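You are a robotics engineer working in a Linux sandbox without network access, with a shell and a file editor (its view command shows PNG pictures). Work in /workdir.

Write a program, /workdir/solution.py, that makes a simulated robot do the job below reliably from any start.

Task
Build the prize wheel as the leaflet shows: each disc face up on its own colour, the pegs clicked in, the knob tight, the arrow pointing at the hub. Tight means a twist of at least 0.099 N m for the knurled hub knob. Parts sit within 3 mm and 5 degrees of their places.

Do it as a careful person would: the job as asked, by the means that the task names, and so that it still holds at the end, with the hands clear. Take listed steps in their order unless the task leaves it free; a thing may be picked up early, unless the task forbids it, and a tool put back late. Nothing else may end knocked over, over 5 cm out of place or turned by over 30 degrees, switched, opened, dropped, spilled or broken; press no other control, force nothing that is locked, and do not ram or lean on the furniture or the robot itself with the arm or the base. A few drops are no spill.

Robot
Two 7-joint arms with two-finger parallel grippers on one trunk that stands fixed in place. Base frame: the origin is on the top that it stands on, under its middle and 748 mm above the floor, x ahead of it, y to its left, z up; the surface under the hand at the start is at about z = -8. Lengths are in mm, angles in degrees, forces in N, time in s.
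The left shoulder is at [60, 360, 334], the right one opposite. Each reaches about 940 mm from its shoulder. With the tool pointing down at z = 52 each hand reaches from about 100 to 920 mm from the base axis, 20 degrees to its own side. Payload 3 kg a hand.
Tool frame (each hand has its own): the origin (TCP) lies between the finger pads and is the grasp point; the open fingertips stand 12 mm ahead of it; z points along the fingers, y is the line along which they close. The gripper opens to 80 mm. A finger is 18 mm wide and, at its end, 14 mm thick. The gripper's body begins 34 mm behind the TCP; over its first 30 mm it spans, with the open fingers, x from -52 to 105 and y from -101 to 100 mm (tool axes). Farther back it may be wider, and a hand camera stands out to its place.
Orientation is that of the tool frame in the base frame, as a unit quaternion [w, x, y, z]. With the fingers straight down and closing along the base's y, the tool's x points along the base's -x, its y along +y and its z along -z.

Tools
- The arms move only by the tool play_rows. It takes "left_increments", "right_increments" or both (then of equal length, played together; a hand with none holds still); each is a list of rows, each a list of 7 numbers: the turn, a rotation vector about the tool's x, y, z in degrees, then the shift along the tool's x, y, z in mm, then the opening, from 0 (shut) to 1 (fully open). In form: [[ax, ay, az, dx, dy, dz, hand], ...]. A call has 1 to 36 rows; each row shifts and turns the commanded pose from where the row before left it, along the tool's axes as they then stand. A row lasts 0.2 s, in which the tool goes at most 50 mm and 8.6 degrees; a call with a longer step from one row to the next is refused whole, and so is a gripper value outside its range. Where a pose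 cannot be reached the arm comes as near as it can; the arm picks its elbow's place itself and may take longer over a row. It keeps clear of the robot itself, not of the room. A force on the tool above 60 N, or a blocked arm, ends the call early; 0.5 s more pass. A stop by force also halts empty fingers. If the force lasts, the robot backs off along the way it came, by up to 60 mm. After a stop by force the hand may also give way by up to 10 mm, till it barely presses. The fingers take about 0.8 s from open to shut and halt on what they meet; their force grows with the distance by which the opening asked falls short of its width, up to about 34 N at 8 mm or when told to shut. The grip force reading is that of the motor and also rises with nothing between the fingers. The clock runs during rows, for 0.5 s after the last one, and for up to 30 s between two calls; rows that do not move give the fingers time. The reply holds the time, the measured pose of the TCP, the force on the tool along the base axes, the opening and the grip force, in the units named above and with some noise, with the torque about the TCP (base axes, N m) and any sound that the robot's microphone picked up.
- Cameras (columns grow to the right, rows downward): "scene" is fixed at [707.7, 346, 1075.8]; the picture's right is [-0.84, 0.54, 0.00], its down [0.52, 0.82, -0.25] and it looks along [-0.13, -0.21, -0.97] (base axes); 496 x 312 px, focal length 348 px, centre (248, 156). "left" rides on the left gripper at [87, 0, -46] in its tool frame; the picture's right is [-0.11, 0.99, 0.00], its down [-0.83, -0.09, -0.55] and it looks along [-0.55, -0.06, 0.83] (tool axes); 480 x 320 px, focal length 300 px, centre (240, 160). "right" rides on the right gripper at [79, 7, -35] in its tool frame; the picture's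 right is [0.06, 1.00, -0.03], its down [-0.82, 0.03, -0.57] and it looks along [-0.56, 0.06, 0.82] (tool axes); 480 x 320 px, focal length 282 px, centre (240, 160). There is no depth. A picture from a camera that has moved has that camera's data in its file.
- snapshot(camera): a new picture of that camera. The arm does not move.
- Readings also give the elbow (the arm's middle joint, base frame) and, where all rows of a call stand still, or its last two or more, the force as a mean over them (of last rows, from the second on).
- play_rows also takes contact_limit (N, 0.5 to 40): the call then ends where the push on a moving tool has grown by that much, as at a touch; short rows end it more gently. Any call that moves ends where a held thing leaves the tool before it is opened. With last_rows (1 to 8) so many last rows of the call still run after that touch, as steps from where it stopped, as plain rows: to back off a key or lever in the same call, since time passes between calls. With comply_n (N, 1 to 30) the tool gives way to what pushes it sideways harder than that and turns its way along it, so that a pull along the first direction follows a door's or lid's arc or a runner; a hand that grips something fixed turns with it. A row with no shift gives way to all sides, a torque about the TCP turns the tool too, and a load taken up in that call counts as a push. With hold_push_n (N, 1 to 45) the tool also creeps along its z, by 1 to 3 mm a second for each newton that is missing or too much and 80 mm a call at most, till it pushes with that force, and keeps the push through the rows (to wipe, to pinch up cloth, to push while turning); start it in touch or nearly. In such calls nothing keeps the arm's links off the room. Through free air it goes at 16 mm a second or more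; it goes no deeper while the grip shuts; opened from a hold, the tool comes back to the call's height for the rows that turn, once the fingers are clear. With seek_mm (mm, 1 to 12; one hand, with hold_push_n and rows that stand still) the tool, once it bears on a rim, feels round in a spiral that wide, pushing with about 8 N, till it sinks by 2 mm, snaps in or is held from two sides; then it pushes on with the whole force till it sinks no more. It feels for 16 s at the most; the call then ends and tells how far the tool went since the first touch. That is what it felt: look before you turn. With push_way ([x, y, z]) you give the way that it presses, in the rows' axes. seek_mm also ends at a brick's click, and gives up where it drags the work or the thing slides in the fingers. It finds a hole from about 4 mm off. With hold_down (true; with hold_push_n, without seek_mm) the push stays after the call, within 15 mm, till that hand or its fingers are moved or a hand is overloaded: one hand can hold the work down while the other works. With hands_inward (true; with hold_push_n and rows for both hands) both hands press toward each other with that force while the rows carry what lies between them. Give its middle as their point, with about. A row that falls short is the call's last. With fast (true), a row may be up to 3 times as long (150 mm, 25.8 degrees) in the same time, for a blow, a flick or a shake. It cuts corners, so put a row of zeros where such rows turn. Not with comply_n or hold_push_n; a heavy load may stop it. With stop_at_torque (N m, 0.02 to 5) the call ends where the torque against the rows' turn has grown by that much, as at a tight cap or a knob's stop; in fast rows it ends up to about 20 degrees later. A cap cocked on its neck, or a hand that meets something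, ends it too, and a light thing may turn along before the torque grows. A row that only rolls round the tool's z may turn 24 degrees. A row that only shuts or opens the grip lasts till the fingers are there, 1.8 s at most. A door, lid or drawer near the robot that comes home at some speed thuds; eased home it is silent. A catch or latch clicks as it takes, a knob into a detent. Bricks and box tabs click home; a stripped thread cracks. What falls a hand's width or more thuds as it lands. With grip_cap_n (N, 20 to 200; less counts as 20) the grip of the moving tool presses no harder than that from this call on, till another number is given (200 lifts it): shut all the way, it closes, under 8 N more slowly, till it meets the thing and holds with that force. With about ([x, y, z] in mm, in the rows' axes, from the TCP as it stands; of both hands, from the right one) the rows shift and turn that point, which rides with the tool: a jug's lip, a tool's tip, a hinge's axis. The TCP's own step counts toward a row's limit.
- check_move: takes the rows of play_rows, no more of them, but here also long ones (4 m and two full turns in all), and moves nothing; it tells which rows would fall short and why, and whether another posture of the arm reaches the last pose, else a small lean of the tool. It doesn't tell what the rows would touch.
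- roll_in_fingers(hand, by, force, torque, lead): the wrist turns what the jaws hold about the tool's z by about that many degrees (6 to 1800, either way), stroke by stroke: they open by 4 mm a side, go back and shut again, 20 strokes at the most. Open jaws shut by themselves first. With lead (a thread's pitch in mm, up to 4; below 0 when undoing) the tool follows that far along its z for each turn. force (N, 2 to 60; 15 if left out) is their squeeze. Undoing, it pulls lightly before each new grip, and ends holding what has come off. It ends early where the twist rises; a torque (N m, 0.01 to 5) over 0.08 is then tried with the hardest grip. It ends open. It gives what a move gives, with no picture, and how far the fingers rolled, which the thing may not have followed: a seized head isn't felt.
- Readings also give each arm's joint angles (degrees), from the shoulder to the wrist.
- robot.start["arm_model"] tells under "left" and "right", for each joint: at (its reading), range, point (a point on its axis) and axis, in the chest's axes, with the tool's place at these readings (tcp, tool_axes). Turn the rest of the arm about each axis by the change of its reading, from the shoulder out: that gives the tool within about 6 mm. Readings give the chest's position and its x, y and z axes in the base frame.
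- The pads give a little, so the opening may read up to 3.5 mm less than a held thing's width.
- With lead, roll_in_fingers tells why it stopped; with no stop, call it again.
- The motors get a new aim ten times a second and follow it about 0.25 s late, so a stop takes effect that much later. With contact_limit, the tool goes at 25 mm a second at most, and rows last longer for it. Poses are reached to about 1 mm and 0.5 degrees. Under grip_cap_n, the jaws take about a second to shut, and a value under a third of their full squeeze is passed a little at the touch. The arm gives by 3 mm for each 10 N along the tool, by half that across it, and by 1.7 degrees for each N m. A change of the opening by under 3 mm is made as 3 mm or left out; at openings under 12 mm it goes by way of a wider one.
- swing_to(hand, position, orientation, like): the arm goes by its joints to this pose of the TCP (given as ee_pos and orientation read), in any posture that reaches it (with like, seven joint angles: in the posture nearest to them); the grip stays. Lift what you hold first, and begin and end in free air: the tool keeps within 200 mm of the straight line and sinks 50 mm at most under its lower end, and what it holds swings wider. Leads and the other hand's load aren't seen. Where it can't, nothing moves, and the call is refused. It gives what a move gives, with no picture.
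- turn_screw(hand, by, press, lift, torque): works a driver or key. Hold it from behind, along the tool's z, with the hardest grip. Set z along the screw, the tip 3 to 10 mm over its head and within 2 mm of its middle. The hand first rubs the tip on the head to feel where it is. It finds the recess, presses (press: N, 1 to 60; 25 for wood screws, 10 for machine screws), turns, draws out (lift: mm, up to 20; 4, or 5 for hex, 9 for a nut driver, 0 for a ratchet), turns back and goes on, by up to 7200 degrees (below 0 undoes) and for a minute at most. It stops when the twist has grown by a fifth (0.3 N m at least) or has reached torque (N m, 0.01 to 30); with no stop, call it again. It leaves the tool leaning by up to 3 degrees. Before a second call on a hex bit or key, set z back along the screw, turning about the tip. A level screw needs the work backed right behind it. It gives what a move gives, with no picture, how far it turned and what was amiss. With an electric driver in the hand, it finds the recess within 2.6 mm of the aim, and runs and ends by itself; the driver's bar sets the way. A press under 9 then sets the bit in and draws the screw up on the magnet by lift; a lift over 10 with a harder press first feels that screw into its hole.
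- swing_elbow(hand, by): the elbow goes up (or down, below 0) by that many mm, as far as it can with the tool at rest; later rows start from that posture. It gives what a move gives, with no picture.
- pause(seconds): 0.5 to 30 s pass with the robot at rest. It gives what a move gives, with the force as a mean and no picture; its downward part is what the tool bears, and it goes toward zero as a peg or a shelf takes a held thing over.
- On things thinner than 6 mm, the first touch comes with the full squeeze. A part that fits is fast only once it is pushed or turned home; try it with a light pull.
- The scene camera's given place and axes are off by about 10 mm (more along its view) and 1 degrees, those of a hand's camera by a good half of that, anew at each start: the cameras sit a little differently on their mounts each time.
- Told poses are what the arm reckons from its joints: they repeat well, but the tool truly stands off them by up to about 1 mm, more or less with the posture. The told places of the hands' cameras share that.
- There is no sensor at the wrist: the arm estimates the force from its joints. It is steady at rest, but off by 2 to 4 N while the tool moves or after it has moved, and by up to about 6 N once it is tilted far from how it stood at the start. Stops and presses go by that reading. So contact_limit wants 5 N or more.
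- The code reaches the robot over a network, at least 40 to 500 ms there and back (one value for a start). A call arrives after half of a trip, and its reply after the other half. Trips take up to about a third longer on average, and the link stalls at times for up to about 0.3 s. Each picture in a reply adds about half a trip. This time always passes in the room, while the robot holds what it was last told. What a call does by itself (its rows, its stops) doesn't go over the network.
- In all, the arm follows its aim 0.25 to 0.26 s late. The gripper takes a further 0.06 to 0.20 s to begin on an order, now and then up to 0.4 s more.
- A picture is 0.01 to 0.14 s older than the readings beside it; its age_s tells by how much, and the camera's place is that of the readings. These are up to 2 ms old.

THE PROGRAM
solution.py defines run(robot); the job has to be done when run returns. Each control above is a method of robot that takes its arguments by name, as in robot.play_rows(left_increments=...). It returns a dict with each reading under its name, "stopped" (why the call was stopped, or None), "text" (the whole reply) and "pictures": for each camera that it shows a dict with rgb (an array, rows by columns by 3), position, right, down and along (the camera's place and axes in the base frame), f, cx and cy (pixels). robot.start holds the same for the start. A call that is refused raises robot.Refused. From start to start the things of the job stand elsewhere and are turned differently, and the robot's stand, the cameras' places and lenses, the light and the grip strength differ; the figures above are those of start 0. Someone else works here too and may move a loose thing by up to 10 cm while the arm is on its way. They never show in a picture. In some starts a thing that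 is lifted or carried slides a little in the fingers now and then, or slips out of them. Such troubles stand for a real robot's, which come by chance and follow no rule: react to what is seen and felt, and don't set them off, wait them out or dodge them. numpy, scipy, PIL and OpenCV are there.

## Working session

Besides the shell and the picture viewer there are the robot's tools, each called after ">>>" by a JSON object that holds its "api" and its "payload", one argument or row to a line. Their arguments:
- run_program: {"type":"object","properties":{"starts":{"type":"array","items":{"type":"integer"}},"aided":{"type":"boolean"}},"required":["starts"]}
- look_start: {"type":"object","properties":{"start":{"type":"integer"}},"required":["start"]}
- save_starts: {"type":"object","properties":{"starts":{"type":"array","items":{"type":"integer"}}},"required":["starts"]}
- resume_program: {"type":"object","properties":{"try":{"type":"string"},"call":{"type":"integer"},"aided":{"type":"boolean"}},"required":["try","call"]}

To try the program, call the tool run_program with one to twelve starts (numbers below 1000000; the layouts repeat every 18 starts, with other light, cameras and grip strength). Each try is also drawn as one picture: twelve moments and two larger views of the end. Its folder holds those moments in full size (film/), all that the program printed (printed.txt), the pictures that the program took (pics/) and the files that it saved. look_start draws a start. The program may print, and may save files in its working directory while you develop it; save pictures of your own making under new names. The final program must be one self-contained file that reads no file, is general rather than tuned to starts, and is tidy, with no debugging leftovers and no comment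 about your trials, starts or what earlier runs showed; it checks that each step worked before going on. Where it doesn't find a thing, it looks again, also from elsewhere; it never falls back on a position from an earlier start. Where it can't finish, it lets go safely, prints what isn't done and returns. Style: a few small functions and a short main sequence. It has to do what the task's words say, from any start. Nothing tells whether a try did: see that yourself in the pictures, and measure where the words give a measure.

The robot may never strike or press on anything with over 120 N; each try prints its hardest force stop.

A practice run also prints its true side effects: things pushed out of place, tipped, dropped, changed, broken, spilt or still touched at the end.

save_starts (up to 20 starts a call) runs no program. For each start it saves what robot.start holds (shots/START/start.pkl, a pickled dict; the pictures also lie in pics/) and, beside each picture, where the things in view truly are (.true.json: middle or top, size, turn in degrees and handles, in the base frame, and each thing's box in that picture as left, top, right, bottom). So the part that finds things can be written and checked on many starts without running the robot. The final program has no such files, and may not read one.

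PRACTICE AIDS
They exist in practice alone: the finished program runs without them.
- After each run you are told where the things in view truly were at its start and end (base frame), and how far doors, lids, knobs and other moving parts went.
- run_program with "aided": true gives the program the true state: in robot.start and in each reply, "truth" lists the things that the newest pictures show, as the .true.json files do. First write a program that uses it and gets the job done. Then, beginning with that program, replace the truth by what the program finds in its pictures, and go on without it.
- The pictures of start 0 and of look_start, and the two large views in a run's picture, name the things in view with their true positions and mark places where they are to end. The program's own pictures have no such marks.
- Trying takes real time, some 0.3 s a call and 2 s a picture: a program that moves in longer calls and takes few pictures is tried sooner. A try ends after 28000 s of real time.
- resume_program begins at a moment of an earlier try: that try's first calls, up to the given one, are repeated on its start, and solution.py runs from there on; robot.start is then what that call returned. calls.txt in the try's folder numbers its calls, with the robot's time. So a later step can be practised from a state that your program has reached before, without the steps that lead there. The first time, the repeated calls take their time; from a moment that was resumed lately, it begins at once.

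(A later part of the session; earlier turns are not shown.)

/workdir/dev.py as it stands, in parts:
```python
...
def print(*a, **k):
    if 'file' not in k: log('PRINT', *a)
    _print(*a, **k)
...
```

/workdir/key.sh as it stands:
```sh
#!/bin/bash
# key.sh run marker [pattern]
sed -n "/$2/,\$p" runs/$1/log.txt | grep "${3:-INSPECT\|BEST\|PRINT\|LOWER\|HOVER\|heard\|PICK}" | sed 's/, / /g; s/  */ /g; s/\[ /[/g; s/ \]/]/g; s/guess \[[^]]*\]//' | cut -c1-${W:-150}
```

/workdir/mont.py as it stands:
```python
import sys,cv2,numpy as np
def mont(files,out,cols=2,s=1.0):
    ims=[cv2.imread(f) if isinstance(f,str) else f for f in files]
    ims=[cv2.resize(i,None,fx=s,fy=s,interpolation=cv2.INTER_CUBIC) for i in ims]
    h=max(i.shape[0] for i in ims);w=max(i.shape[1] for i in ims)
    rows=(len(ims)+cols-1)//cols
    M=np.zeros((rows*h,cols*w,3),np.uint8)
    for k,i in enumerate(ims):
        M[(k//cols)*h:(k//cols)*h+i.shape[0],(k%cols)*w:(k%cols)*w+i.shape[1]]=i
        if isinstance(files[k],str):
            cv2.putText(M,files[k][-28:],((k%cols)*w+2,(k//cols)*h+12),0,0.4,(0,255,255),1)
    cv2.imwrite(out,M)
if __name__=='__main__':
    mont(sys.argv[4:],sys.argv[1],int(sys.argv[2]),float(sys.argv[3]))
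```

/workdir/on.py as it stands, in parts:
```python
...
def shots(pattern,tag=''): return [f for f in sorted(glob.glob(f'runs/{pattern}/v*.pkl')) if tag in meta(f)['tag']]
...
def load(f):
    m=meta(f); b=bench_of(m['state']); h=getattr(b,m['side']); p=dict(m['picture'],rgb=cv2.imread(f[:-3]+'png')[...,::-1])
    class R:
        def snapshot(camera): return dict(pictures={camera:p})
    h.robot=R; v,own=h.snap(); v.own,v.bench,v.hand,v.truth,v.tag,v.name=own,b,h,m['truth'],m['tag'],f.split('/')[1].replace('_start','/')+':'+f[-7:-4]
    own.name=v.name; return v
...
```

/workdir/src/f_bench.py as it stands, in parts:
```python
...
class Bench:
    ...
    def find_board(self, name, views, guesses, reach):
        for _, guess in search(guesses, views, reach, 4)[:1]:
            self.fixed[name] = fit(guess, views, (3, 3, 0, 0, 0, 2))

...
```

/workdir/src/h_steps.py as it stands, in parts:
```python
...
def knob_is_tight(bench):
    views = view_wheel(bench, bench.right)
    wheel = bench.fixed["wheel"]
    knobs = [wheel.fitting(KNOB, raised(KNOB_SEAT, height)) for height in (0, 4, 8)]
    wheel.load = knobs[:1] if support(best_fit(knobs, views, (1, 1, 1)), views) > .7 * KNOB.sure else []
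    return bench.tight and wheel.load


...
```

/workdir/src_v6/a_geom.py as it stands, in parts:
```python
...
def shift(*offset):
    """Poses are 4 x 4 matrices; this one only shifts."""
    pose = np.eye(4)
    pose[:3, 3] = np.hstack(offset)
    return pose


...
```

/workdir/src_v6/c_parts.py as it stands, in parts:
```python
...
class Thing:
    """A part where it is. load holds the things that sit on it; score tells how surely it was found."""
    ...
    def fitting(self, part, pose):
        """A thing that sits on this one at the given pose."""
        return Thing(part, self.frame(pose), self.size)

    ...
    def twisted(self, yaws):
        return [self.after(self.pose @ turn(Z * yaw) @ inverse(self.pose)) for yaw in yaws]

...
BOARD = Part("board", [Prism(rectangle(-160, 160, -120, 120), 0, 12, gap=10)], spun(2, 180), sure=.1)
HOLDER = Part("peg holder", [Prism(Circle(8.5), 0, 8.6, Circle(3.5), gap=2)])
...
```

>>> {"api": "run_program", "payload": {
  "starts": [59,60,61,62,63,64,65,66,67,68,69,70],
  "aided": true
}}

```text
start 59: the program ran to its end; ended at 1641 s after 843 calls; force stops 0; side effects: none; picture: runs/034_start59/film.png
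truly, at the start (base frame, mm): prize wheel stand middle [465.0, 71.0, 25.0], turned 77.0 degrees; nylon bearing middle [667.0, -10.0, -4.0], turned -112.0 degrees; six-colour prize wheel middle [452.0, -234.0, 19.0], turned 177.0 degrees; red prize disc middle [526.0, 353.0, 9.0], turned -89.0 degrees; yellow prize disc middle [424.0, 337.0, 9.0], turned -72.0 degrees; green prize disc middle [411.0, 252.0, 9.0], turned -37.0 degrees; orange prize disc middle [384.0, 488.0, -2.0], turned 62.0 degrees; blue prize disc middle [479.0, 297.0, 9.0], turned 2.0 degrees; purple prize disc middle [472.0, 423.0, 9.0], turned -27.0 degrees; pointer post middle [625.0, -269.0, 36.0], turned 76.0 degrees; arrow pointer middle [568.0, 559.0, -4.0], turned 156.0 degrees; rim peg middle [588.0, 289.0, 20.0], turned 100.0 degrees; rim peg middle [599.0, 331.0, 7.0], turned 106.0 degrees; rim peg middle [585.0, 378.0, 18.0], turned 123.0 degrees; rim peg middle [633.0, 271.0, 18.0], turned -2.0 degrees; rim peg middle [700.0, 271.0, -4.0], turned -77.0 degrees
truly, at the end (base frame, mm): prize wheel stand middle [466.0, 68.0, 25.0], turned 76.0 degrees; six-colour prize wheel middle [466.0, 68.0, 36.0], turned -99.0 degrees; red prize disc middle [457.0, 9.0, 34.0], turned -158.0 degrees; yellow prize disc middle [512.0, 31.0, 34.0], turned -81.0 degrees; green prize disc middle [521.0, 89.0, 34.0], turned -162.0 degrees; orange prize disc middle [475.0, 126.0, 34.0], turned 157.0 degrees; blue prize disc middle [420.0, 105.0, 34.0], turned 53.0 degrees; purple prize disc middle [411.0, 47.0, 34.0], turned -22.0 degrees; pointer post middle [399.0, 179.0, 43.0], turned 121.0 degrees; arrow pointer middle [404.0, 171.0, 70.0], turned 121.0 degrees; rim peg middle [411.0, 0.0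, 44.0], turned -30.0 degrees; rim peg middle [380.0, 82.0, 44.0], turned 95.0 degrees; rim peg middle [497.0, -14.0, 44.0], turned 54.0 degrees; rim peg middle [552.0, 54.0, 44.0], turned -10.0 degrees; rim peg middle [435.0, 149.0, 44.0], turned -104.0 degrees; rim peg middle [521.0, 135.0, 44.0], turned 126.0 degrees
Mishap: left unclicked on purpose
Mishap: the fingers shut without the peg
Mishap: the peg is no longer where it was
Mishap: the arrow cannot be taken from above
end 1640.6 calls 843 pics 200

start 60: the program ran to its end; ended at 1401 s after 807 calls; force stops 0; side effects: none; picture: runs/034_start60/film.png
truly, at the start (base frame, mm): prize wheel stand middle [445.0, 131.0, 33.0], turned -95.0 degrees; nylon bearing middle [684.0, 29.0, 3.0], turned -61.0 degrees; six-colour prize wheel middle [515.0, -205.0, 26.0], turned -46.0 degrees; red prize disc middle [333.0, 380.0, 12.0], turned 41.0 degrees; yellow prize disc middle [385.0, 309.0, 16.0], turned 149.0 degrees; green prize disc middle [493.0, 421.0, 16.0], turned 109.0 degrees; orange prize disc middle [336.0, 485.0, 11.0], turned 175.0 degrees; blue prize disc middle [467.0, 308.0, 16.0], turned 2.0 degrees; purple prize disc middle [464.0, 484.0, 16.0], turned -84.0 degrees; pointer post middle [673.0, -270.0, 44.0], turned 100.0 degrees; arrow pointer middle [618.0, 512.0, 14.0], turned -62.0 degrees; rim peg middle [532.0, 312.0, 14.0], turned 150.0 degrees; rim peg middle [564.0, 334.0, 25.0], turned 174.0 degrees; rim peg middle [576.0, 416.0, 14.0], turned -162.0 degrees; rim peg middle [616.0, 294.0, 14.0], turned 139.0 degrees; rim peg middle [613.0, 347.0, 26.0], turned -13.0 degrees
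truly, at the end (base frame, mm): prize wheel stand middle [444.0, 133.0, 33.0], turned -95.0 degrees; six-colour prize wheel middle [444.0, 133.0, 44.0], turned 41.0 degrees; red prize disc middle [489.0, 173.0, 41.0], turned 23.0 degrees; yellow prize disc middle [432.0, 192.0, 41.0], turned -125.0 degrees; green prize disc middle [387.0, 152.0, 41.0], turned 110.0 degrees; orange prize disc middle [399.0, 93.0, 41.0], turned 89.0 degrees; blue prize disc middle [456.0, 74.0, 41.0], turned -34.0 degrees; purple prize disc middle [501.0, 114.0, 41.0], turned -151.0 degrees; pointer post middle [528.0, 32.0, 50.0], turned -141.0 degrees; arrow pointer middle [522.0, 39.0, 78.0], turned -51.0 degrees; rim peg middle [531.0, 150.0, 52.0], turned 89.0 degrees; rim peg middle [502.0, 67.0, 58.0], turned 93.0 degrees; rim peg middle [415.0, 49.0, 51.0], turned 147.0 degrees; rim peg middle [386.0, 200.0, 51.0], turned -155.0 degrees; rim peg middle [357.0, 116.0, 51.0], turned 115.0 degrees; rim peg middle [472.0, 217.0, 51.0], turned 86.0 degrees
Mishap: the disc is no longer where it was
Mishap: left unclicked on purpose
Mishap: the peg slipped out of the fingers
Mishap: the fingers met something beside the peg
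end 1401.4 calls 807 pics 189

start 61: the program ran to its end; ended at 1494 s after 755 calls; force stops 0; side effects: none; picture: runs/034_start61/film.png
truly, at the start (base frame, mm): prize wheel stand middle [475.0, 27.0, 36.0], turned 83.0 degrees; nylon bearing middle [654.0, -231.0, 17.0], turned 113.0 degrees; six-colour prize wheel middle [463.0, -303.0, 29.0], turned -30.0 degrees; red prize disc middle [365.0, 312.0, 7.0], turned 111.0 degrees; yellow prize disc middle [582.0, 384.0, 18.0], turned -125.0 degrees; green prize disc middle [469.0, 194.0, 18.0], turned 130.0 degrees; orange prize disc middle [415.0, 434.0, 13.0], turned 149.0 degrees; blue prize disc middle [519.0, 248.0, 18.0], turned -90.0 degrees; purple prize disc middle [513.0, 308.0, 18.0], turned -102.0 degrees; pointer post middle [618.0, -388.0, 47.0], turned -118.0 degrees; arrow pointer middle [728.0, 372.0, 17.0], turned 129.0 degrees; rim peg middle [614.0, 167.0, 5.0], turned -82.0 degrees; rim peg middle [572.0, 226.0, 17.0], turned 153.0 degrees; rim peg middle [657.0, 279.0, 17.0], turned 129.0 degrees; rim peg middle [649.0, 166.0, 10.0], turned 140.0 degrees; rim peg middle [721.0, 257.0, 17.0], turned -161.0 degrees
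truly, at the end (base frame, mm): prize wheel stand middle [475.0, 26.0, 36.0], turned 82.0 degrees; six-colour prize wheel middle [475.0, 25.0, 47.0], turned -103.0 degrees; red prize disc middle [462.0, -35.0, 45.0], turned 68.0 degrees; yellow prize disc middle [521.0, -16.0, 45.0], turned -138.0 degrees; green prize disc middle [535.0, 44.0, 45.0], turned 118.0 degrees; orange prize disc middle [489.0, 86.0, 45.0], turned 176.0 degrees; blue prize disc middle [429.0, 67.0, 45.0], turned -148.0 degrees; purple prize disc middle [416.0, 7.0, 45.0], turned 51.0 degrees; pointer post middle [394.0, 134.0, 54.0], turned -143.0 degrees; arrow pointer middle [399.0, 126.0, 82.0], turned 125.0 degrees; rim peg middle [448.0, 113.0, 55.0], turned -180.0 degrees; rim peg middle [565.0, 5.0, 55.0], turned 63.0 degrees; rim peg middle [537.0, 93.0, 55.0], turned 122.0 degrees; rim peg middle [413.0, -42.0, 55.0], turned -59.0 degrees; rim peg middle [503.0, -62.0, 56.0], turned -177.0 degrees; rim peg middle [386.0, 45.0, 55.0], turned 92.0 degrees
Mishap: the wheel slipped out of the fingers
Mishap: the fingers met something beside the peg
Mishap: left unclicked on purpose
Mishap: the peg slipped out of the fingers
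end 1493.7 calls 755 pics 178

start 62: the program ran to its end; ended at 1380 s after 790 calls; force stops 1, the hardest at 60 N; side effects: none; picture: runs/034_start62/film.png
truly, at the start (base frame, mm): prize wheel stand middle [530.0, 57.0, 35.0], turned 85.0 degrees; nylon bearing middle [631.0, -198.0, 14.0], turned -14.0 degrees; six-colour prize wheel middle [465.0, -234.0, 27.0], turned 145.0 degrees; red prize disc middle [365.0, 385.0, 9.0], turned -40.0 degrees; yellow prize disc middle [522.0, 329.0, 16.0], turned -147.0 degrees; green prize disc middle [354.0, 206.0, 3.0], turned 64.0 degrees; orange prize disc middle [379.0, 463.0, 11.0], turned -122.0 degrees; blue prize disc middle [490.0, 238.0, 16.0], turned -137.0 degrees; purple prize disc middle [512.0, 434.0, 16.0], turned -19.0 degrees; pointer post middle [618.0, -351.0, 47.0], turned 65.0 degrees; arrow pointer middle [593.0, 450.0, 14.0], turned 105.0 degrees; rim peg middle [634.0, 194.0, 1.0], turned -89.0 degrees; rim peg middle [555.0, 274.0, 14.0], turned 130.0 degrees; rim peg middle [619.0, 322.0, 14.0], turned -154.0 degrees; rim peg middle [652.0, 251.0, 26.0], turned -125.0 degrees; rim peg middle [701.0, 249.0, 14.0], turned 131.0 degrees
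truly, at the end (base frame, mm): prize wheel stand middle [530.0, 57.0, 35.0], turned 85.0 degrees; six-colour prize wheel middle [530.0, 57.0, 47.0], turned -124.0 degrees; red prize disc middle [492.0, 1.0, 45.0], turned -60.0 degrees; yellow prize disc middle [559.0, -4.0, 45.0], turned 178.0 degrees; green prize disc middle [598.0, 51.0, 45.0], turned 45.0 degrees; orange prize disc middle [569.0, 112.0, 45.0], turned -116.0 degrees; blue prize disc middle [501.0, 118.0, 45.0], turned -110.0 degrees; purple prize disc middle [463.0, 62.0, 45.0], turned 64.0 degrees; pointer post middle [435.0, 169.0, 55.0], turned 40.0 degrees; arrow pointer middle [442.0, 162.0, 85.0], turned 131.0 degrees; rim peg middle [612.0, 0.0, 56.0], turned 128.0 degrees; rim peg middle [440.0, 14.0, 56.0], turned 131.0 degrees; rim peg middle [620.0, 100.0, 56.0], turned 131.0 degrees; rim peg middle [522.0, -42.0, 56.0], turned 140.0 degrees; rim peg middle [538.0, 156.0, 56.0], turned 160.0 degrees; rim peg middle [448.0, 113.0, 56.0], turned -140.0 degrees
Mishap: the disc is no longer where it was
Mishap: left unclicked on purpose
end 1380.0 calls 790 pics 175

start 63: the program ran to its end; ended at 1636 s after 725 calls; force stops 0; side effects: none; picture: runs/034_start63/film.png
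truly, at the start (base frame, mm): prize wheel stand middle [525.0, 64.0, 28.0], turned 71.0 degrees; nylon bearing middle [593.0, -188.0, 10.0], turned -74.0 degrees; six-colour prize wheel middle [450.0, -188.0, 21.0], turned -19.0 degrees; red prize disc middle [492.0, 341.0, 11.0], turned -90.0 degrees; yellow prize disc middle [510.0, 451.0, 11.0], turned -11.0 degrees; green prize disc middle [443.0, 246.0, 11.0], turned -21.0 degrees; orange prize disc middle [388.0, 421.0, 11.0], turned 161.0 degrees; blue prize disc middle [427.0, 335.0, 11.0], turned -135.0 degrees; purple prize disc middle [508.0, 247.0, 11.0], turned 9.0 degrees; pointer post middle [541.0, -348.0, 39.0], turned -54.0 degrees; arrow pointer middle [260.0, 348.0, -2.0], turned 42.0 degrees; rim peg middle [605.0, 214.0, -2.0], turned -39.0 degrees; rim peg middle [631.0, 313.0, 10.0], turned 81.0 degrees; rim peg middle [574.0, 395.0, 20.0], turned 169.0 degrees; rim peg middle [703.0, 247.0, -2.0], turned 115.0 degrees; rim peg middle [714.0, 302.0, -2.0], turned 95.0 degrees
truly, at the end (base frame, mm): prize wheel stand middle [525.0, 63.0, 28.0], turned 71.0 degrees; six-colour prize wheel middle [526.0, 63.0, 39.0], turned 85.0 degrees; red prize disc middle [530.0, 123.0, 37.0], turned -49.0 degrees; yellow prize disc middle [476.0, 97.0, 37.0], turned -15.0 degrees; green prize disc middle [471.0, 37.0, 37.0], turned -10.0 degrees; orange prize disc middle [521.0, 3.0, 37.0], turned 97.0 degrees; blue prize disc middle [575.0, 29.0, 37.0], turned -139.0 degrees; purple prize disc middle [580.0, 89.0, 37.0], turned 50.0 degrees; pointer post middle [468.0, 181.0, 46.0], turned -63.0 degrees; arrow pointer middle [472.0, 173.0, 73.0], turned 117.0 degrees; rim peg middle [576.0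, 136.0, 47.0], turned 146.0 degrees; rim peg middle [437.0, 70.0, 47.0], turned 100.0 degrees; rim peg middle [475.0, -10.0, 46.0], turned -135.0 degrees; rim peg middle [614.0, 56.0, 47.0], turned 86.0 degrees; rim peg middle [487.0, 143.0, 47.0], turned -171.0 degrees; rim peg middle [564.0, -17.0, 47.0], turned -168.0 degrees
Mishap: the knob is no longer where it was
Mishap: the fingers met something beside the peg
Mishap: left unclicked on purpose
end 1635.3 calls 725 pics 178

start 64: the program ran to its end; ended at 2571 s after 1223 calls; force stops 0; side effects: ps purple lead a was pushed out of place; ps purple lead was pushed out of place; picture: runs/034_start64/film.png
truly, at the start (base frame, mm): prize wheel stand middle [425.0, 25.0, 28.0], turned 90.0 degrees; nylon bearing middle [559.0, -182.0, 9.0], turned 42.0 degrees; six-colour prize wheel middle [423.0, -260.0, 21.0], turned 166.0 degrees; red prize disc middle [273.0, 377.0, -1.0], turned 154.0 degrees; yellow prize disc middle [444.0, 268.0, 11.0], turned -22.0 degrees; green prize disc middle [447.0, 345.0, 11.0], turned -170.0 degrees; orange prize disc middle [361.0, 254.0, 11.0], turned -13.0 degrees; blue prize disc middle [470.0, 482.0, 8.0], turned -104.0 degrees; purple prize disc middle [385.0, 404.0, 11.0], turned 11.0 degrees; pointer post middle [578.0, -333.0, 38.0], turned 18.0 degrees; arrow pointer middle [515.0, 411.0, 9.0], turned -143.0 degrees; rim peg middle [511.0, 261.0, 9.0], turned -141.0 degrees; rim peg middle [537.0, 313.0, 20.0], turned -72.0 degrees; rim peg middle [566.0, 381.0, 20.0], turned 92.0 degrees; rim peg middle [599.0, 298.0, 9.0], turned 93.0 degrees; rim peg middle [585.0, 336.0, 9.0], turned 164.0 degrees
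truly, at the end (base frame, mm): prize wheel stand middle [423.0, 23.0, 28.0], turned 90.0 degrees; six-colour prize wheel middle [423.0, 22.0, 38.0], turned -130.0 degrees; red prize disc middle [384.0, -23.0, 36.0], turned 84.0 degrees; yellow prize disc middle [443.0, -35.0, 36.0], turned -18.0 degrees; green prize disc middle [483.0, 12.0, 36.0], turned -109.0 degrees; orange prize disc middle [462.0, 68.0, 36.0], turned 24.0 degrees; blue prize disc middle [403.0, 79.0, 36.0], turned 144.0 degrees; purple prize disc middle [364.0, 33.0, 36.0], turned -121.0 degrees; pointer post middle [578.0, -333.0, 38.0], turned 18.0 degrees; arrow pointer middle [515.0, 408.0, 9.0], turned -144.0 degrees; rim peg middle [340.0, -7.0, 46.0], turned -60.0 degrees; rim peg middle [473.0, -28.0, 35.0], turned 6.0 degrees; rim peg middle [356.0, 80.0, 46.0], turned -176.0 degrees; rim peg middle [407.0, -65.0, 46.0], turned 155.0 degrees; rim peg middle [491.0, -35.0, 46.0], turned 31.0 degrees; rim peg middle [507.0, 52.0, 46.0], turned 14.0 degrees
Mishap: the disc is no longer where it was
Mishap: left unclicked on purpose
Mishap: the fingers met something beside the peg
Mishap: the fingers met something beside the peg
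Mishap: the peg is no longer where it was
Mishap: the fingers met something beside the peg
Mishap: the fingers met something beside the peg
Mishap: the fingers met something beside the peg
Mishap: the fingers met something beside the peg
Mishap: the peg is no longer where it was
Mishap: the fingers met something beside the peg
Mishap: the fingers met something beside the peg
Mishap: the fingers met something beside the peg
Mishap: the wheel is no longer where it was
Not done: peg, disc, post, arrow
end 2570.6 calls 1223 pics 333

start 65: the program did not end by itself; ended at 214 s after 96 calls; force stops 0; side effects: none; picture: runs/034_start65/film.png
truly, at the start (base frame, mm): prize wheel stand middle [522.0, 20.0, 31.0], turned 92.0 degrees; nylon bearing middle [721.0, -185.0, 11.0], turned -76.0 degrees; six-colour prize wheel middle [508.0, -258.0, 23.0], turned -30.0 degrees; red prize disc middle [332.0, 324.0, 0.0], turned -120.0 degrees; yellow prize disc middle [433.0, 231.0, 13.0], turned -135.0 degrees; green prize disc middle [460.0, 421.0, 13.0], turned -151.0 degrees; orange prize disc middle [354.0, 438.0, 11.0], turned -20.0 degrees; blue prize disc middle [503.0, 255.0, 13.0], turned -149.0 degrees; purple prize disc middle [483.0, 343.0, 13.0], turned 180.0 degrees; pointer post middle [680.0, -337.0, 43.0], turned -160.0 degrees; arrow pointer middle [624.0, 539.0, -2.0], turned 10.0 degrees; rim peg middle [536.0, 190.0, -2.0], turned 22.0 degrees; rim peg middle [601.0, 263.0, 11.0], turned 100.0 degrees; rim peg middle [632.0, 356.0, 11.0], turned -3.0 degrees; rim peg middle [685.0, 181.0, -2.0], turned -97.0 degrees; rim peg middle [635.0, 277.0, 22.0], turned -75.0 degrees
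truly, at the end (base frame, mm): prize wheel stand middle [522.0, 20.0, 31.0], turned 92.0 degrees; six-colour prize wheel middle [522.0, 20.0, 43.0], turned 77.0 degrees; red prize disc middle [332.0, 324.0, 0.0], turned -120.0 degrees; yellow prize disc middle [433.0, 231.0, 13.0], turned -135.0 degrees; green prize disc middle [460.0, 421.0, 13.0], turned -151.0 degrees; orange prize disc middle [354.0, 438.0, 11.0], turned -20.0 degrees; blue prize disc middle [503.0, 255.0, 13.0], turned -149.0 degrees; purple prize disc middle [483.0, 343.0, 13.0], turned 180.0 degrees; pointer post middle [680.0, -337.0, 43.0], turned -160.0 degrees; arrow pointer middle [624.0, 539.0, -2.0], turned 10.0 degrees; rim peg middle [536.0, 190.0, -2.0], turned 22.0 degrees; rim peg middle [601.0, 263.0, 11.0], turned 100.0 degrees; rim peg middle [632.0, 356.0, 11.0], turned -3.0 degrees; rim peg middle [685.0, 181.0, -2.0], turned -97.0 degrees; rim peg middle [635.0, 277.0, 22.0], turned -75.0 degrees; rim peg middle [650.0, 348.0, 25.0], turned 96.0 degrees

start 66: the program ran to its end; ended at 1559 s after 689 calls; force stops 0; side effects: none; picture: runs/034_start66/film.png
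truly, at the start (base frame, mm): prize wheel stand middle [472.0, 20.0, 31.0], turned 74.0 degrees; nylon bearing middle [561.0, -207.0, 13.0], turned 102.0 degrees; six-colour prize wheel middle [426.0, -292.0, 24.0], turned 36.0 degrees; red prize disc middle [352.0, 271.0, 15.0], turned -168.0 degrees; yellow prize disc middle [446.0, 416.0, 15.0], turned 51.0 degrees; green prize disc middle [365.0, 346.0, 15.0], turned -30.0 degrees; orange prize disc middle [370.0, 408.0, 15.0], turned -126.0 degrees; blue prize disc middle [473.0, 323.0, 15.0], turned 81.0 degrees; purple prize disc middle [441.0, 257.0, 15.0], turned 7.0 degrees; pointer post middle [601.0, -328.0, 42.0], turned 28.0 degrees; arrow pointer middle [548.0, 432.0, 13.0], turned 131.0 degrees; rim peg middle [577.0, 172.0, 2.0], turned -25.0 degrees; rim peg middle [512.0, 268.0, 13.0], turned 56.0 degrees; rim peg middle [569.0, 370.0, 13.0], turned 129.0 degrees; rim peg middle [653.0, 152.0, 2.0], turned 145.0 degrees; rim peg middle [618.0, 277.0, 13.0], turned -128.0 degrees
truly, at the end (base frame, mm): prize wheel stand middle [472.0, 20.0, 31.0], turned 74.0 degrees; six-colour prize wheel middle [472.0, 20.0, 42.0], turned 119.0 degrees; red prize disc middle [443.0, 72.0, 40.0], turned -122.0 degrees; yellow prize disc middle [412.0, 21.0, 40.0], turned 51.0 degrees; green prize disc middle [441.0, -32.0, 40.0], turned -137.0 degrees; orange prize disc middle [501.0, -33.0, 40.0], turned -142.0 degrees; blue prize disc middle [532.0, 18.0, 40.0], turned 81.0 degrees; purple prize disc middle [503.0, 71.0, 40.0], turned 22.0 degrees; pointer post middle [409.0, 134.0, 49.0], turned 29.0 degrees; arrow pointer middle [413.0, 127.0, 76.0], turned 119.0 degrees; rim peg middle [394.0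, -23.0, 50.0], turned 119.0 degrees; rim peg middle [547.0, -26.0, 50.0], turned 44.0 degrees; rim peg middle [396.0, 65.0, 50.0], turned -106.0 degrees; rim peg middle [470.0, -69.0, 50.0], turned -145.0 degrees; rim peg middle [549.0, 62.0, 50.0], turned 134.0 degrees; rim peg middle [473.0, 108.0, 50.0], turned 180.0 degrees
Mishap: left unclicked on purpose
end 1558.4 calls 689 pics 160

start 67: the program ran to its end; ended at 1774 s after 831 calls; force stops 0; side effects: pw post is still touched; picture: runs/034_start67/film.png
truly, at the start (base frame, mm): prize wheel stand middle [486.0, 77.0, 28.0], turned 76.0 degrees; nylon bearing middle [672.0, -53.0, -3.0], turned 29.0 degrees; six-colour prize wheel middle [462.0, -256.0, 20.0], turned -28.0 degrees; red prize disc middle [393.0, 282.0, 10.0], turned -140.0 degrees; yellow prize disc middle [478.0, 466.0, 10.0], turned 22.0 degrees; green prize disc middle [406.0, 370.0, 10.0], turned 70.0 degrees; orange prize disc middle [388.0, 447.0, 10.0], turned 62.0 degrees; blue prize disc middle [511.0, 287.0, 10.0], turned -126.0 degrees; purple prize disc middle [480.0, 396.0, 10.0], turned -76.0 degrees; pointer post middle [624.0, -325.0, 39.0], turned -90.0 degrees; arrow pointer middle [636.0, 535.0, -3.0], turned -25.0 degrees; rim peg middle [548.0, 213.0, -3.0], turned 120.0 degrees; rim peg middle [591.0, 344.0, 19.0], turned 151.0 degrees; rim peg middle [575.0, 394.0, 19.0], turned 149.0 degrees; rim peg middle [665.0, 161.0, -3.0], turned -38.0 degrees; rim peg middle [631.0, 339.0, 9.0], turned 45.0 degrees
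truly, at the end (base frame, mm): prize wheel stand middle [477.0, 71.0, 28.0], turned 78.0 degrees; six-colour prize wheel middle [478.0, 71.0, 39.0], turned 64.0 degrees; red prize disc middle [505.0, 127.0, 36.0], turned -76.0 degrees; yellow prize disc middle [443.0, 123.0, 36.0], turned 11.0 degrees; green prize disc middle [416.0, 67.0, 36.0], turned -137.0 degrees; orange prize disc middle [450.0, 15.0, 36.0], turned -55.0 degrees; blue prize disc middle [512.0, 20.0, 36.0], turned -125.0 degrees; purple prize disc middle [540.0, 75.0, 36.0], turned -42.0 degrees; pointer post middle [404.0, 184.0, 73.0], turned -148.0 degrees; arrow pointer middle [636.0, 535.0, -3.0], turned -25.0 degrees; rim peg middle [472.0, 162.0, 47.0], turned -163.0 degrees; rim peg middle [483.0, -20.0, 47.0], turned 65.0 degrees; rim peg middle [560.0, 30.0, 47.0], turned 123.0 degrees; rim peg middle [396.0, 111.0, 47.0], turned -117.0 degrees; rim peg middle [401.0, 20.0, 47.0], turned 139.0 degrees; rim peg middle [554.0, 122.0, 47.0], turned -160.0 degrees
Mishap: left unclicked on purpose
Mishap: the peg is no longer where it was
Mishap: the post did not go home
Mishap: the post did not go home
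Mishap: the post did not go home
Mishap: the post did not go home
Mishap: the post did not go home
Mishap: the post did not go home
Mishap: the post did not go home
Mishap: the post did not go home
Not done: post, arrow, disc, peg
end 1773.5 calls 831 pics 194

start 68: the program ran to its end; ended at 1277 s after 720 calls; force stops 0; side effects: none; picture: runs/034_start68/film.png
truly, at the start (base frame, mm): prize wheel stand middle [488.0, 36.0, 37.0], turned 79.0 degrees; nylon bearing middle [628.0, -220.0, 18.0], turned -22.0 degrees; six-colour prize wheel middle [477.0, -269.0, 30.0], turned -10.0 degrees; red prize disc middle [539.0, 280.0, 19.0], turned 40.0 degrees; yellow prize disc middle [437.0, 217.0, 19.0], turned -123.0 degrees; green prize disc middle [437.0, 313.0, 19.0], turned -64.0 degrees; orange prize disc middle [356.0, 414.0, 7.0], turned -15.0 degrees; blue prize disc middle [546.0, 438.0, 14.0], turned -139.0 degrees; purple prize disc middle [499.0, 219.0, 19.0], turned -99.0 degrees; pointer post middle [628.0, -365.0, 48.0], turned -54.0 degrees; arrow pointer middle [692.0, 408.0, 18.0], turned -106.0 degrees; rim peg middle [592.0, 234.0, 18.0], turned 139.0 degrees; rim peg middle [622.0, 273.0, 29.0], turned -162.0 degrees; rim peg middle [617.0, 302.0, 29.0], turned 45.0 degrees; rim peg middle [699.0, 180.0, 18.0], turned 101.0 degrees; rim peg middle [720.0, 268.0, 18.0], turned 115.0 degrees
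truly, at the end (base frame, mm): prize wheel stand middle [488.0, 34.0, 37.0], turned 78.0 degrees; six-colour prize wheel middle [488.0, 34.0, 48.0], turned 92.0 degrees; red prize disc middle [486.0, 97.0, 46.0], turned 12.0 degrees; yellow prize disc middle [433.0, 64.0, 46.0], turned 28.0 degrees; green prize disc middle [435.0, 1.0, 46.0], turned -62.0 degrees; orange prize disc middle [490.0, -29.0, 46.0], turned -59.0 degrees; blue prize disc middle [544.0, 5.0, 46.0], turned -22.0 degrees; purple prize disc middle [542.0, 68.0, 46.0], turned -141.0 degrees; pointer post middle [413.0, 149.0, 55.0], turned -57.0 degrees; arrow pointer middle [419.0, 141.0, 84.0], turned 123.0 degrees; rim peg middle [581.0, 38.0, 56.0], turned 110.0 degrees; rim peg middle [537.0, -44.0, 57.0], turned 140.0 degrees; rim peg middle [395.0, 31.0, 56.0], turned 48.0 degrees; rim peg middle [531.0, 116.0, 56.0], turned 134.0 degrees; rim peg middle [439.0, 113.0, 56.0], turned -134.0 degrees; rim peg middle [445.0, -48.0, 56.0], turned 167.0 degrees
Mishap: the disc is no longer where it was
Mishap: left unclicked on purpose
end 1277.0 calls 720 pics 168

start 69: the program ran to its end; ended at 1960 s after 900 calls; force stops 0; side effects: none; picture: runs/034_start69/film.png
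truly, at the start (base frame, mm): prize wheel stand middle [479.0, 70.0, 35.0], turned 83.0 degrees; nylon bearing middle [645.0, -116.0, 16.0], turned 87.0 degrees; six-colour prize wheel middle [460.0, -197.0, 28.0], turned -31.0 degrees; red prize disc middle [405.0, 410.0, 17.0], turned 9.0 degrees; yellow prize disc middle [489.0, 241.0, 17.0], turned -76.0 degrees; green prize disc middle [394.0, 334.0, 17.0], turned -151.0 degrees; orange prize disc middle [398.0, 497.0, 5.0], turned -41.0 degrees; blue prize disc middle [514.0, 321.0, 17.0], turned 112.0 degrees; purple prize disc middle [515.0, 448.0, 17.0], turned -33.0 degrees; pointer post middle [622.0, -280.0, 47.0], turned 19.0 degrees; arrow pointer middle [618.0, 539.0, 4.0], turned -119.0 degrees; rim peg middle [538.0, 246.0, 16.0], turned -176.0 degrees; rim peg middle [654.0, 282.0, 16.0], turned 124.0 degrees; rim peg middle [587.0, 357.0, 27.0], turned -35.0 degrees; rim peg middle [667.0, 194.0, 4.0], turned 175.0 degrees; rim peg middle [694.0, 312.0, 16.0], turned -46.0 degrees
truly, at the end (base frame, mm): prize wheel stand middle [478.0, 69.0, 35.0], turned 82.0 degrees; six-colour prize wheel middle [478.0, 69.0, 47.0], turned 52.0 degrees; red prize disc middle [519.0, 119.0, 44.0], turned 30.0 degrees; yellow prize disc middle [455.0, 128.0, 44.0], turned 36.0 degrees; green prize disc middle [415.0, 78.0, 44.0], turned 49.0 degrees; orange prize disc middle [439.0, 19.0, 44.0], turned -80.0 degrees; blue prize disc middle [502.0, 9.0, 44.0], turned 87.0 degrees; purple prize disc middle [541.0, 60.0, 44.0], turned -14.0 degrees; pointer post middle [395.0, 180.0, 54.0], turned 37.0 degrees; arrow pointer middle [401.0, 173.0, 83.0], turned 128.0 degrees; rim peg middle [404.0, 127.0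, 55.0], turned -145.0 degrees; rim peg middle [552.0, 10.0, 55.0], turned -142.0 degrees; rim peg middle [465.0, -25.0, 55.0], turned 47.0 degrees; rim peg middle [391.0, 34.0, 55.0], turned 110.0 degrees; rim peg middle [566.0, 103.0, 55.0], turned 90.0 degrees; rim peg middle [492.0, 162.0, 55.0], turned -174.0 degrees
Mishap: left unclicked on purpose
Mishap: the peg is no longer where it was
Mishap: the peg is no longer where it was
end 1959.7 calls 900 pics 246

start 70: the program ran to its end; ended at 1521 s after 747 calls; force stops 0; side effects: none; picture: runs/034_start70/film.png
truly, at the start (base frame, mm): prize wheel stand middle [486.0, 58.0, 33.0], turned 100.0 degrees; nylon bearing middle [651.0, -158.0, 13.0], turned 13.0 degrees; six-colour prize wheel middle [501.0, -235.0, 25.0], turned -36.0 degrees; red prize disc middle [426.0, 430.0, 15.0], turned 29.0 degrees; yellow prize disc middle [476.0, 328.0, 15.0], turned 49.0 degrees; green prize disc middle [390.0, 247.0, 15.0], turned -94.0 degrees; orange prize disc middle [272.0, 434.0, 2.0], turned -78.0 degrees; blue prize disc middle [349.0, 397.0, 15.0], turned 94.0 degrees; purple prize disc middle [462.0, 247.0, 15.0], turned 82.0 degrees; pointer post middle [672.0, -312.0, 45.0], turned 144.0 degrees; arrow pointer middle [501.0, 570.0, 1.0], turned 3.0 degrees; rim peg middle [526.0, 240.0, 13.0], turned 124.0 degrees; rim peg middle [611.0, 306.0, 13.0], turned -132.0 degrees; rim peg middle [559.0, 419.0, 13.0], turned 89.0 degrees; rim peg middle [628.0, 231.0, 0.0], turned -102.0 degrees; rim peg middle [650.0, 347.0, 13.0], turned 86.0 degrees
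truly, at the end (base frame, mm): prize wheel stand middle [486.0, 58.0, 33.0], turned 100.0 degrees; six-colour prize wheel middle [486.0, 57.0, 45.0], turned 56.0 degrees; red prize disc middle [523.0, 112.0, 43.0], turned 56.0 degrees; yellow prize disc middle [457.0, 117.0, 43.0], turned 30.0 degrees; green prize disc middle [419.0, 62.0, 43.0], turned 82.0 degrees; orange prize disc middle [448.0, 2.0, 43.0], turned 173.0 degrees; blue prize disc middle [514.0, -3.0, 43.0], turned 77.0 degrees; purple prize disc middle [552.0, 53.0, 43.0], turned -177.0 degrees; pointer post middle [368.0, 141.0, 52.0], turned 144.0 degrees; arrow pointer middle [376.0, 135.0, 83.0], turned 144.0 degrees; rim peg middle [405.0, 112.0, 54.0], turned -139.0 degrees; rim peg middle [573.0, 100.0, 55.0], turned 132.0 degrees; rim peg middle [566.0, 2.0, 54.0], turned -139.0 degrees; rim peg middle [398.0, 15.0, 54.0], turned -139.0 degrees; rim peg middle [478.0, -40.0, 54.0], turned -169.0 degrees; rim peg middle [493.0, 154.0, 54.0], turned -170.0 degrees
Mishap: the disc is no longer where it was
Mishap: left unclicked on purpose
end 1521.3 calls 747 pics 175
```

```bash
cd /workdir; ls runs/034_start65 | grep -v "^v[0-9]\|^s0"; cat runs/034_start65/printed.txt; tail -5 runs/034_start65/calls.txt | cut -c1-250; tail -8 runs/034_start65/log.txt | cut -c1-200
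```

```text
calls.txt
film
film.png
log.txt
pics
printed.txt
solution.py
92 207.5 s snapshot
93 210.2 s play_rows
94 210.7 s snapshot
95 213.4 s play_rows
96 213.9 s snapshot
        0.36 hue 9 disc [354.2 437.9   4.6] tilt 0 ERR [ 0.2 -0.1  1.5] true tilt 35 orange
        0.48 hue 5 arrow [633.1 541.   -8.1] tilt 0 ERR [-0.7  0.3  0.1] true tilt 0 arrow 
        0.45 hue 27 peg [650.1 347.4  22.8] tilt 0 ERR [18.1 -8.6 11.8] true tilt 90 rim pe
        0.42 hue 27 peg [600.8 262.2  10.9] tilt 90 ERR [-0.2 -0.8 -0.1] true tilt 90 rim pe
        0.40 hue 26 peg [634.9 277.1  22.8] tilt 0 ERR [-0.1  0.1  0.8] true tilt 0 rim pe
        0.35 hue 27 peg [631.5 355.6  10.9] tilt 90 ERR [-0.5 -0.4 -0.1] true tilt 90 rim pe
        0.30 hue 33 peg [536.1 189.6  -1.9] tilt 90 ERR [ 0.1 -0.4  0.1] true tilt 90 rim pe
        0.24 hue 35 peg [684.9 180.4  -1.9] tilt 90 ERR [-0.1 -0.6  0.1] true tilt 90 rim pe
```

```bash
cd /workdir && W=150 ./key.sh 034_start60 'FAULT unclicked' 'INSPECT.*-> [a-z]\|PRINT\|PICK\|LOWER\|heard\|TAKE_STOCK\|FAULT\|HOVER' | head -44
```

```text
 403 768.7 FAULT unclicked 
 403 768.7 PRINT Mishap: left unclicked on purpose
 408 774.5 TAKE_STOCK {'disc': [3 4 1 0 2 5] 'peg': [2]}
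 419 791.0 LOWER -0.0 off [1.1 0.2]
 434 804.5 TAKE_STOCK {'disc': [3 4 1 0 2 5] 'peg': [2 3]}
 452 848.3 INSPECT  0.31 -> peg [629.6 338.4 14.3] tilt 90 ERR [0.6 -0.6 0.3] true tilt 90 rim pe c 0.34
 460 858.9 PICK held [-8.3 0. 7.6] [0.1 -90.1 -0.6]
 475 888.2 HOVER goal [356.4 118.1 66.4] x [1. 0.2 0.] crowd 0.2 held [-0. 0. 15.6] peg [356.2 118.3 74.7] tilt 0 ERR [-1.8 -0.7 -0.3] true tilt 0 rim
 479 892.9 LOWER 5.9 off [0.1 0.2]
 485 897.5 r click.move 1 [355.3 118.6 64.7] F [-3.5 0.0 22.5] w 9.9 q [16 124 -17 29 -119] {'heard': 'snap'}
 493 908.2 TAKE_STOCK {'disc': [3 4 1 0 2 5] 'peg': [2 3 1]}
 498 918.4 INSPECT  0.29 -> peg [531.6 311. 14.3] tilt 90 ERR [-0.4 -1. 0.3] true tilt 90 rim pe c 0.33
 506 929.7 PICK held [0.5 0. 7.5] [-46.9 -81. -46.8]
 509 937.7 PRINT Mishap: the peg slipped out of the fingers
 516 946.4 TAKE_STOCK {'disc': [3 4 1 0 2 5] 'peg': [2 3 1]}
 526 969.4 INSPECT  0.44 -> peg [498.3 360. 14.3] tilt 90 ERR [0.3 -0. 0.3] true tilt 90 rim pe c 0.36
 534 980.0 PICK held [-7.9 0. 7.4] [-0. -90. -0.]
 551 1009.0 HOVER goal [531.3 147.8 67.4] x [-1. -0.2 -0.] crowd 0.2 held [0.1 0. 16.6] peg [532.3 149. 75.3] tilt 0 ERR [0.3 0. 0.3] true tilt 1 rim 
 555 1013.9 LOWER 5.3 off [0.3 1.]
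 562 1019.3 r click.move 1 [531.5 147.2 66.4] F [1.4 -1.0 22.7] w 9.9 q [-12 93 13 42 30] {'heard': 'snap'}
 570 1027.8 TAKE_STOCK {'disc': [3 4 1 0 2 5] 'peg': [2 3 1 4]}
 575 1037.5 INSPECT  0.30 -> peg [616. 293. 14.3] tilt 90 ERR [0. -0. 0.3] true tilt 90 rim pe c 0.34
 583 1049.0 PICK held [0.4 0. 7.6] [-46.8 -81.2 -46.8]
 591 1064.2 INSPECT  1.00 -> peg [619.1 219.8 2.7] tilt 90 ERR [0.1 -0.2 -0.3] true tilt 90 rim pe c 0.32
 599 1074.7 PICK held [-8.2 0. 7.5] [-0.1 -90. -0.1]
 616 1105.8 HOVER goal [387. 199.8 67.] x [0.6 -0.8 -0.] crowd 4.4 held [0. 0. 16.2] peg [385.9 200.2 75.1] tilt 0 ERR [-1.1 -0.8 0.1] true tilt 0 rim
 620 1110.7 LOWER 5.6 off [0.5 1.3]
 627 1116.1 r click.move 1 [387.1 200.7 64.8] F [0.0 -1.3 23.8] w 9.9 q [7 104 -8 36 -65] {'heard': 'snap'}
 635 1126.4 TAKE_STOCK {'disc': [3 4 1 0 2 5] 'peg': [2 3 1 4 0]}
 640 1136.2 INSPECT  0.25 -> peg [660.1 404.3 4.2] tilt 67 ERR [-0.9 -0.7 1.2] true tilt 90 rim pe c 0.25
 646 1145.1 PRINT Mishap: the fingers met something beside the peg
 651 1152.0 TAKE_STOCK {'disc': [3 4 1 0 2 5] 'peg': [2 3 1 4 0]}
 661 1173.0 INSPECT  0.30 -> peg [660.5 404.4 2.7] tilt 90 ERR [-0.5 -0.6 -0.3] true tilt 90 rim pe c 0.27
 669 1184.4 PICK held [4. 0. 7.9] [-69.3 -69.3 -69.3]
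 677 1200.5 INSPECT  1.00 -> peg [580. 463.4 14.3] tilt 90 ERR [-0. -0.6 0.3] true tilt 90 rim pe c 0.37
 685 1211.1 PICK held [-8.1 0. 8.] [0.1 -90. -0.1]
 702 1242.2 HOVER goal [473.8 216.5 66.3] x [0.3 0.9 -0.] crowd 0.6 held [-0.1 0. 15.5] peg [473.5 217.4 74.5] tilt 0 ERR [-0.5 -0.6 -0.5] true tilt 1
 706 1247.1 LOWER 4.5 off [0.3 0.5]
 713 1252.4 r click.move 1 [472.7 215.3 63.8] F [-0.6 -0.6 22.8] w 9.9 q [26 86 -28 48 -182] {'heard': 'snap'}
 721 1264.2 TAKE_STOCK {'disc': [3 4 1 0 2 5] 'peg': [2 3 1 4 0 5]}
 726 1274.2 TAKE_STOCK {'disc': [3 4 1 0 2 5] 'peg': [2 3 1 4 0 5]}
 741 1299.3 INSPECT  0.27 -> post [672. -269.9 8.6] tilt 0 ERR [-1. 0.1 -0.3] true tilt 0 pointe c 0.28
 749 1311.4 PICK held [-0.1 0. 48.8] [-0.1 180. -0.2]
 751 1314.8 HOVER goal [527.6 31.7 63.4] x [0.6 -0.8 0.] crowd 0.2 held [-0. 0.3 48.8] post [527.7 32.1 59.] tilt 0 ERR [-0.4 -1. 0.1] true tilt 0 poi
```

```bash
cd /workdir && ls -la --time-style=full-iso runs/034_start65/ | awk '{print $6,$7,$9}' | sort | tail -4; grep PIC runs/034_start65/log.txt | tail -2; cat > t57.py <<'E'
from on import *
import resource
F=shots('034_start65')[-6:]; V=[load(f) for f in F]; b=V[-1].bench
board = Thing(BOARD, shift(540, 350, b.table), b.size)
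board.load = tuple(board.fitting(HOLDER, shift(x, y, 12)) for x in (65, 115) for y in (-90, -40, 10))
t=time.time(); b.find_board("left board", V, board.twisted(range(-24, 25, 2)), 120); print(time.time()-t,b.fixed['left board'].place,resource.getrusage(0).ru_maxrss/1e3)
class R:
    Refused=KeyError
    def __getattr__(s,n):
        def f(**k): print('CALL',n); raise SystemExit
        return f
for h in b.hands: h.robot=R()
knob_is_tight(b)
E
./py t57.py; free -m; grep -A3 "^  96" runs/034_start66/log.txt | tail -3 | cut -c1-100; grep -B2 -A2 "== knob_is" runs/034_start66/log.txt | head -5 | cut -c1-100
```

```text
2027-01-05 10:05:20.264885362 v036.png
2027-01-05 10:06:55.852889394 log.txt
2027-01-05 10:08:08.872892474 film
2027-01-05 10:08:09.880892516 .
  94  210.2 PIC 35 left wheel_is_on.survey_left.scan.look
  96  213.4 PIC 36 left wheel_is_on.survey_left.scan.look
1.9394464492797852 [531.94 325.3   -8.14] 242.636
CALL play_rows
               total        used        free      shared  buff/cache   available
Mem:            3984         421        2842          13         976        3562
Swap:              0           0           0
  97  240.9    r travel.unwind 0 [478.4, -410.7, 241.0] F [0.4, 0.4, 0.6] w 41.0 q [ -6 149  -2  45 
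  98  244.6    r travel.fly 13 [469.4, 68.1, 210.3] F [-0.3, 0.0, -1.3] w 41.0 q [19 95  3 79 68] 
  98  244.6 TRAVEL miss 1.8
        0.32 hue 30 peg [568.1 369.4  13.3] tilt 90 ERR [-0.9 -0.6  0.3] true tilt 90 rim pe
        0.29 hue 36 peg [666.5 338.5   1.8] tilt 90 ERR [-0.5 -0.5 -0.2] true tilt 90 rim pe
  94  203.7 ===== knob_is_tight
  95  237.7    l travel.fly 12 [479.9, 530.2, 240.6] F [-0.7, 1.0, -0.3] w 80.0 q [-16 143  -4  46 -
  95  237.7 TRAVEL miss 0.8
```

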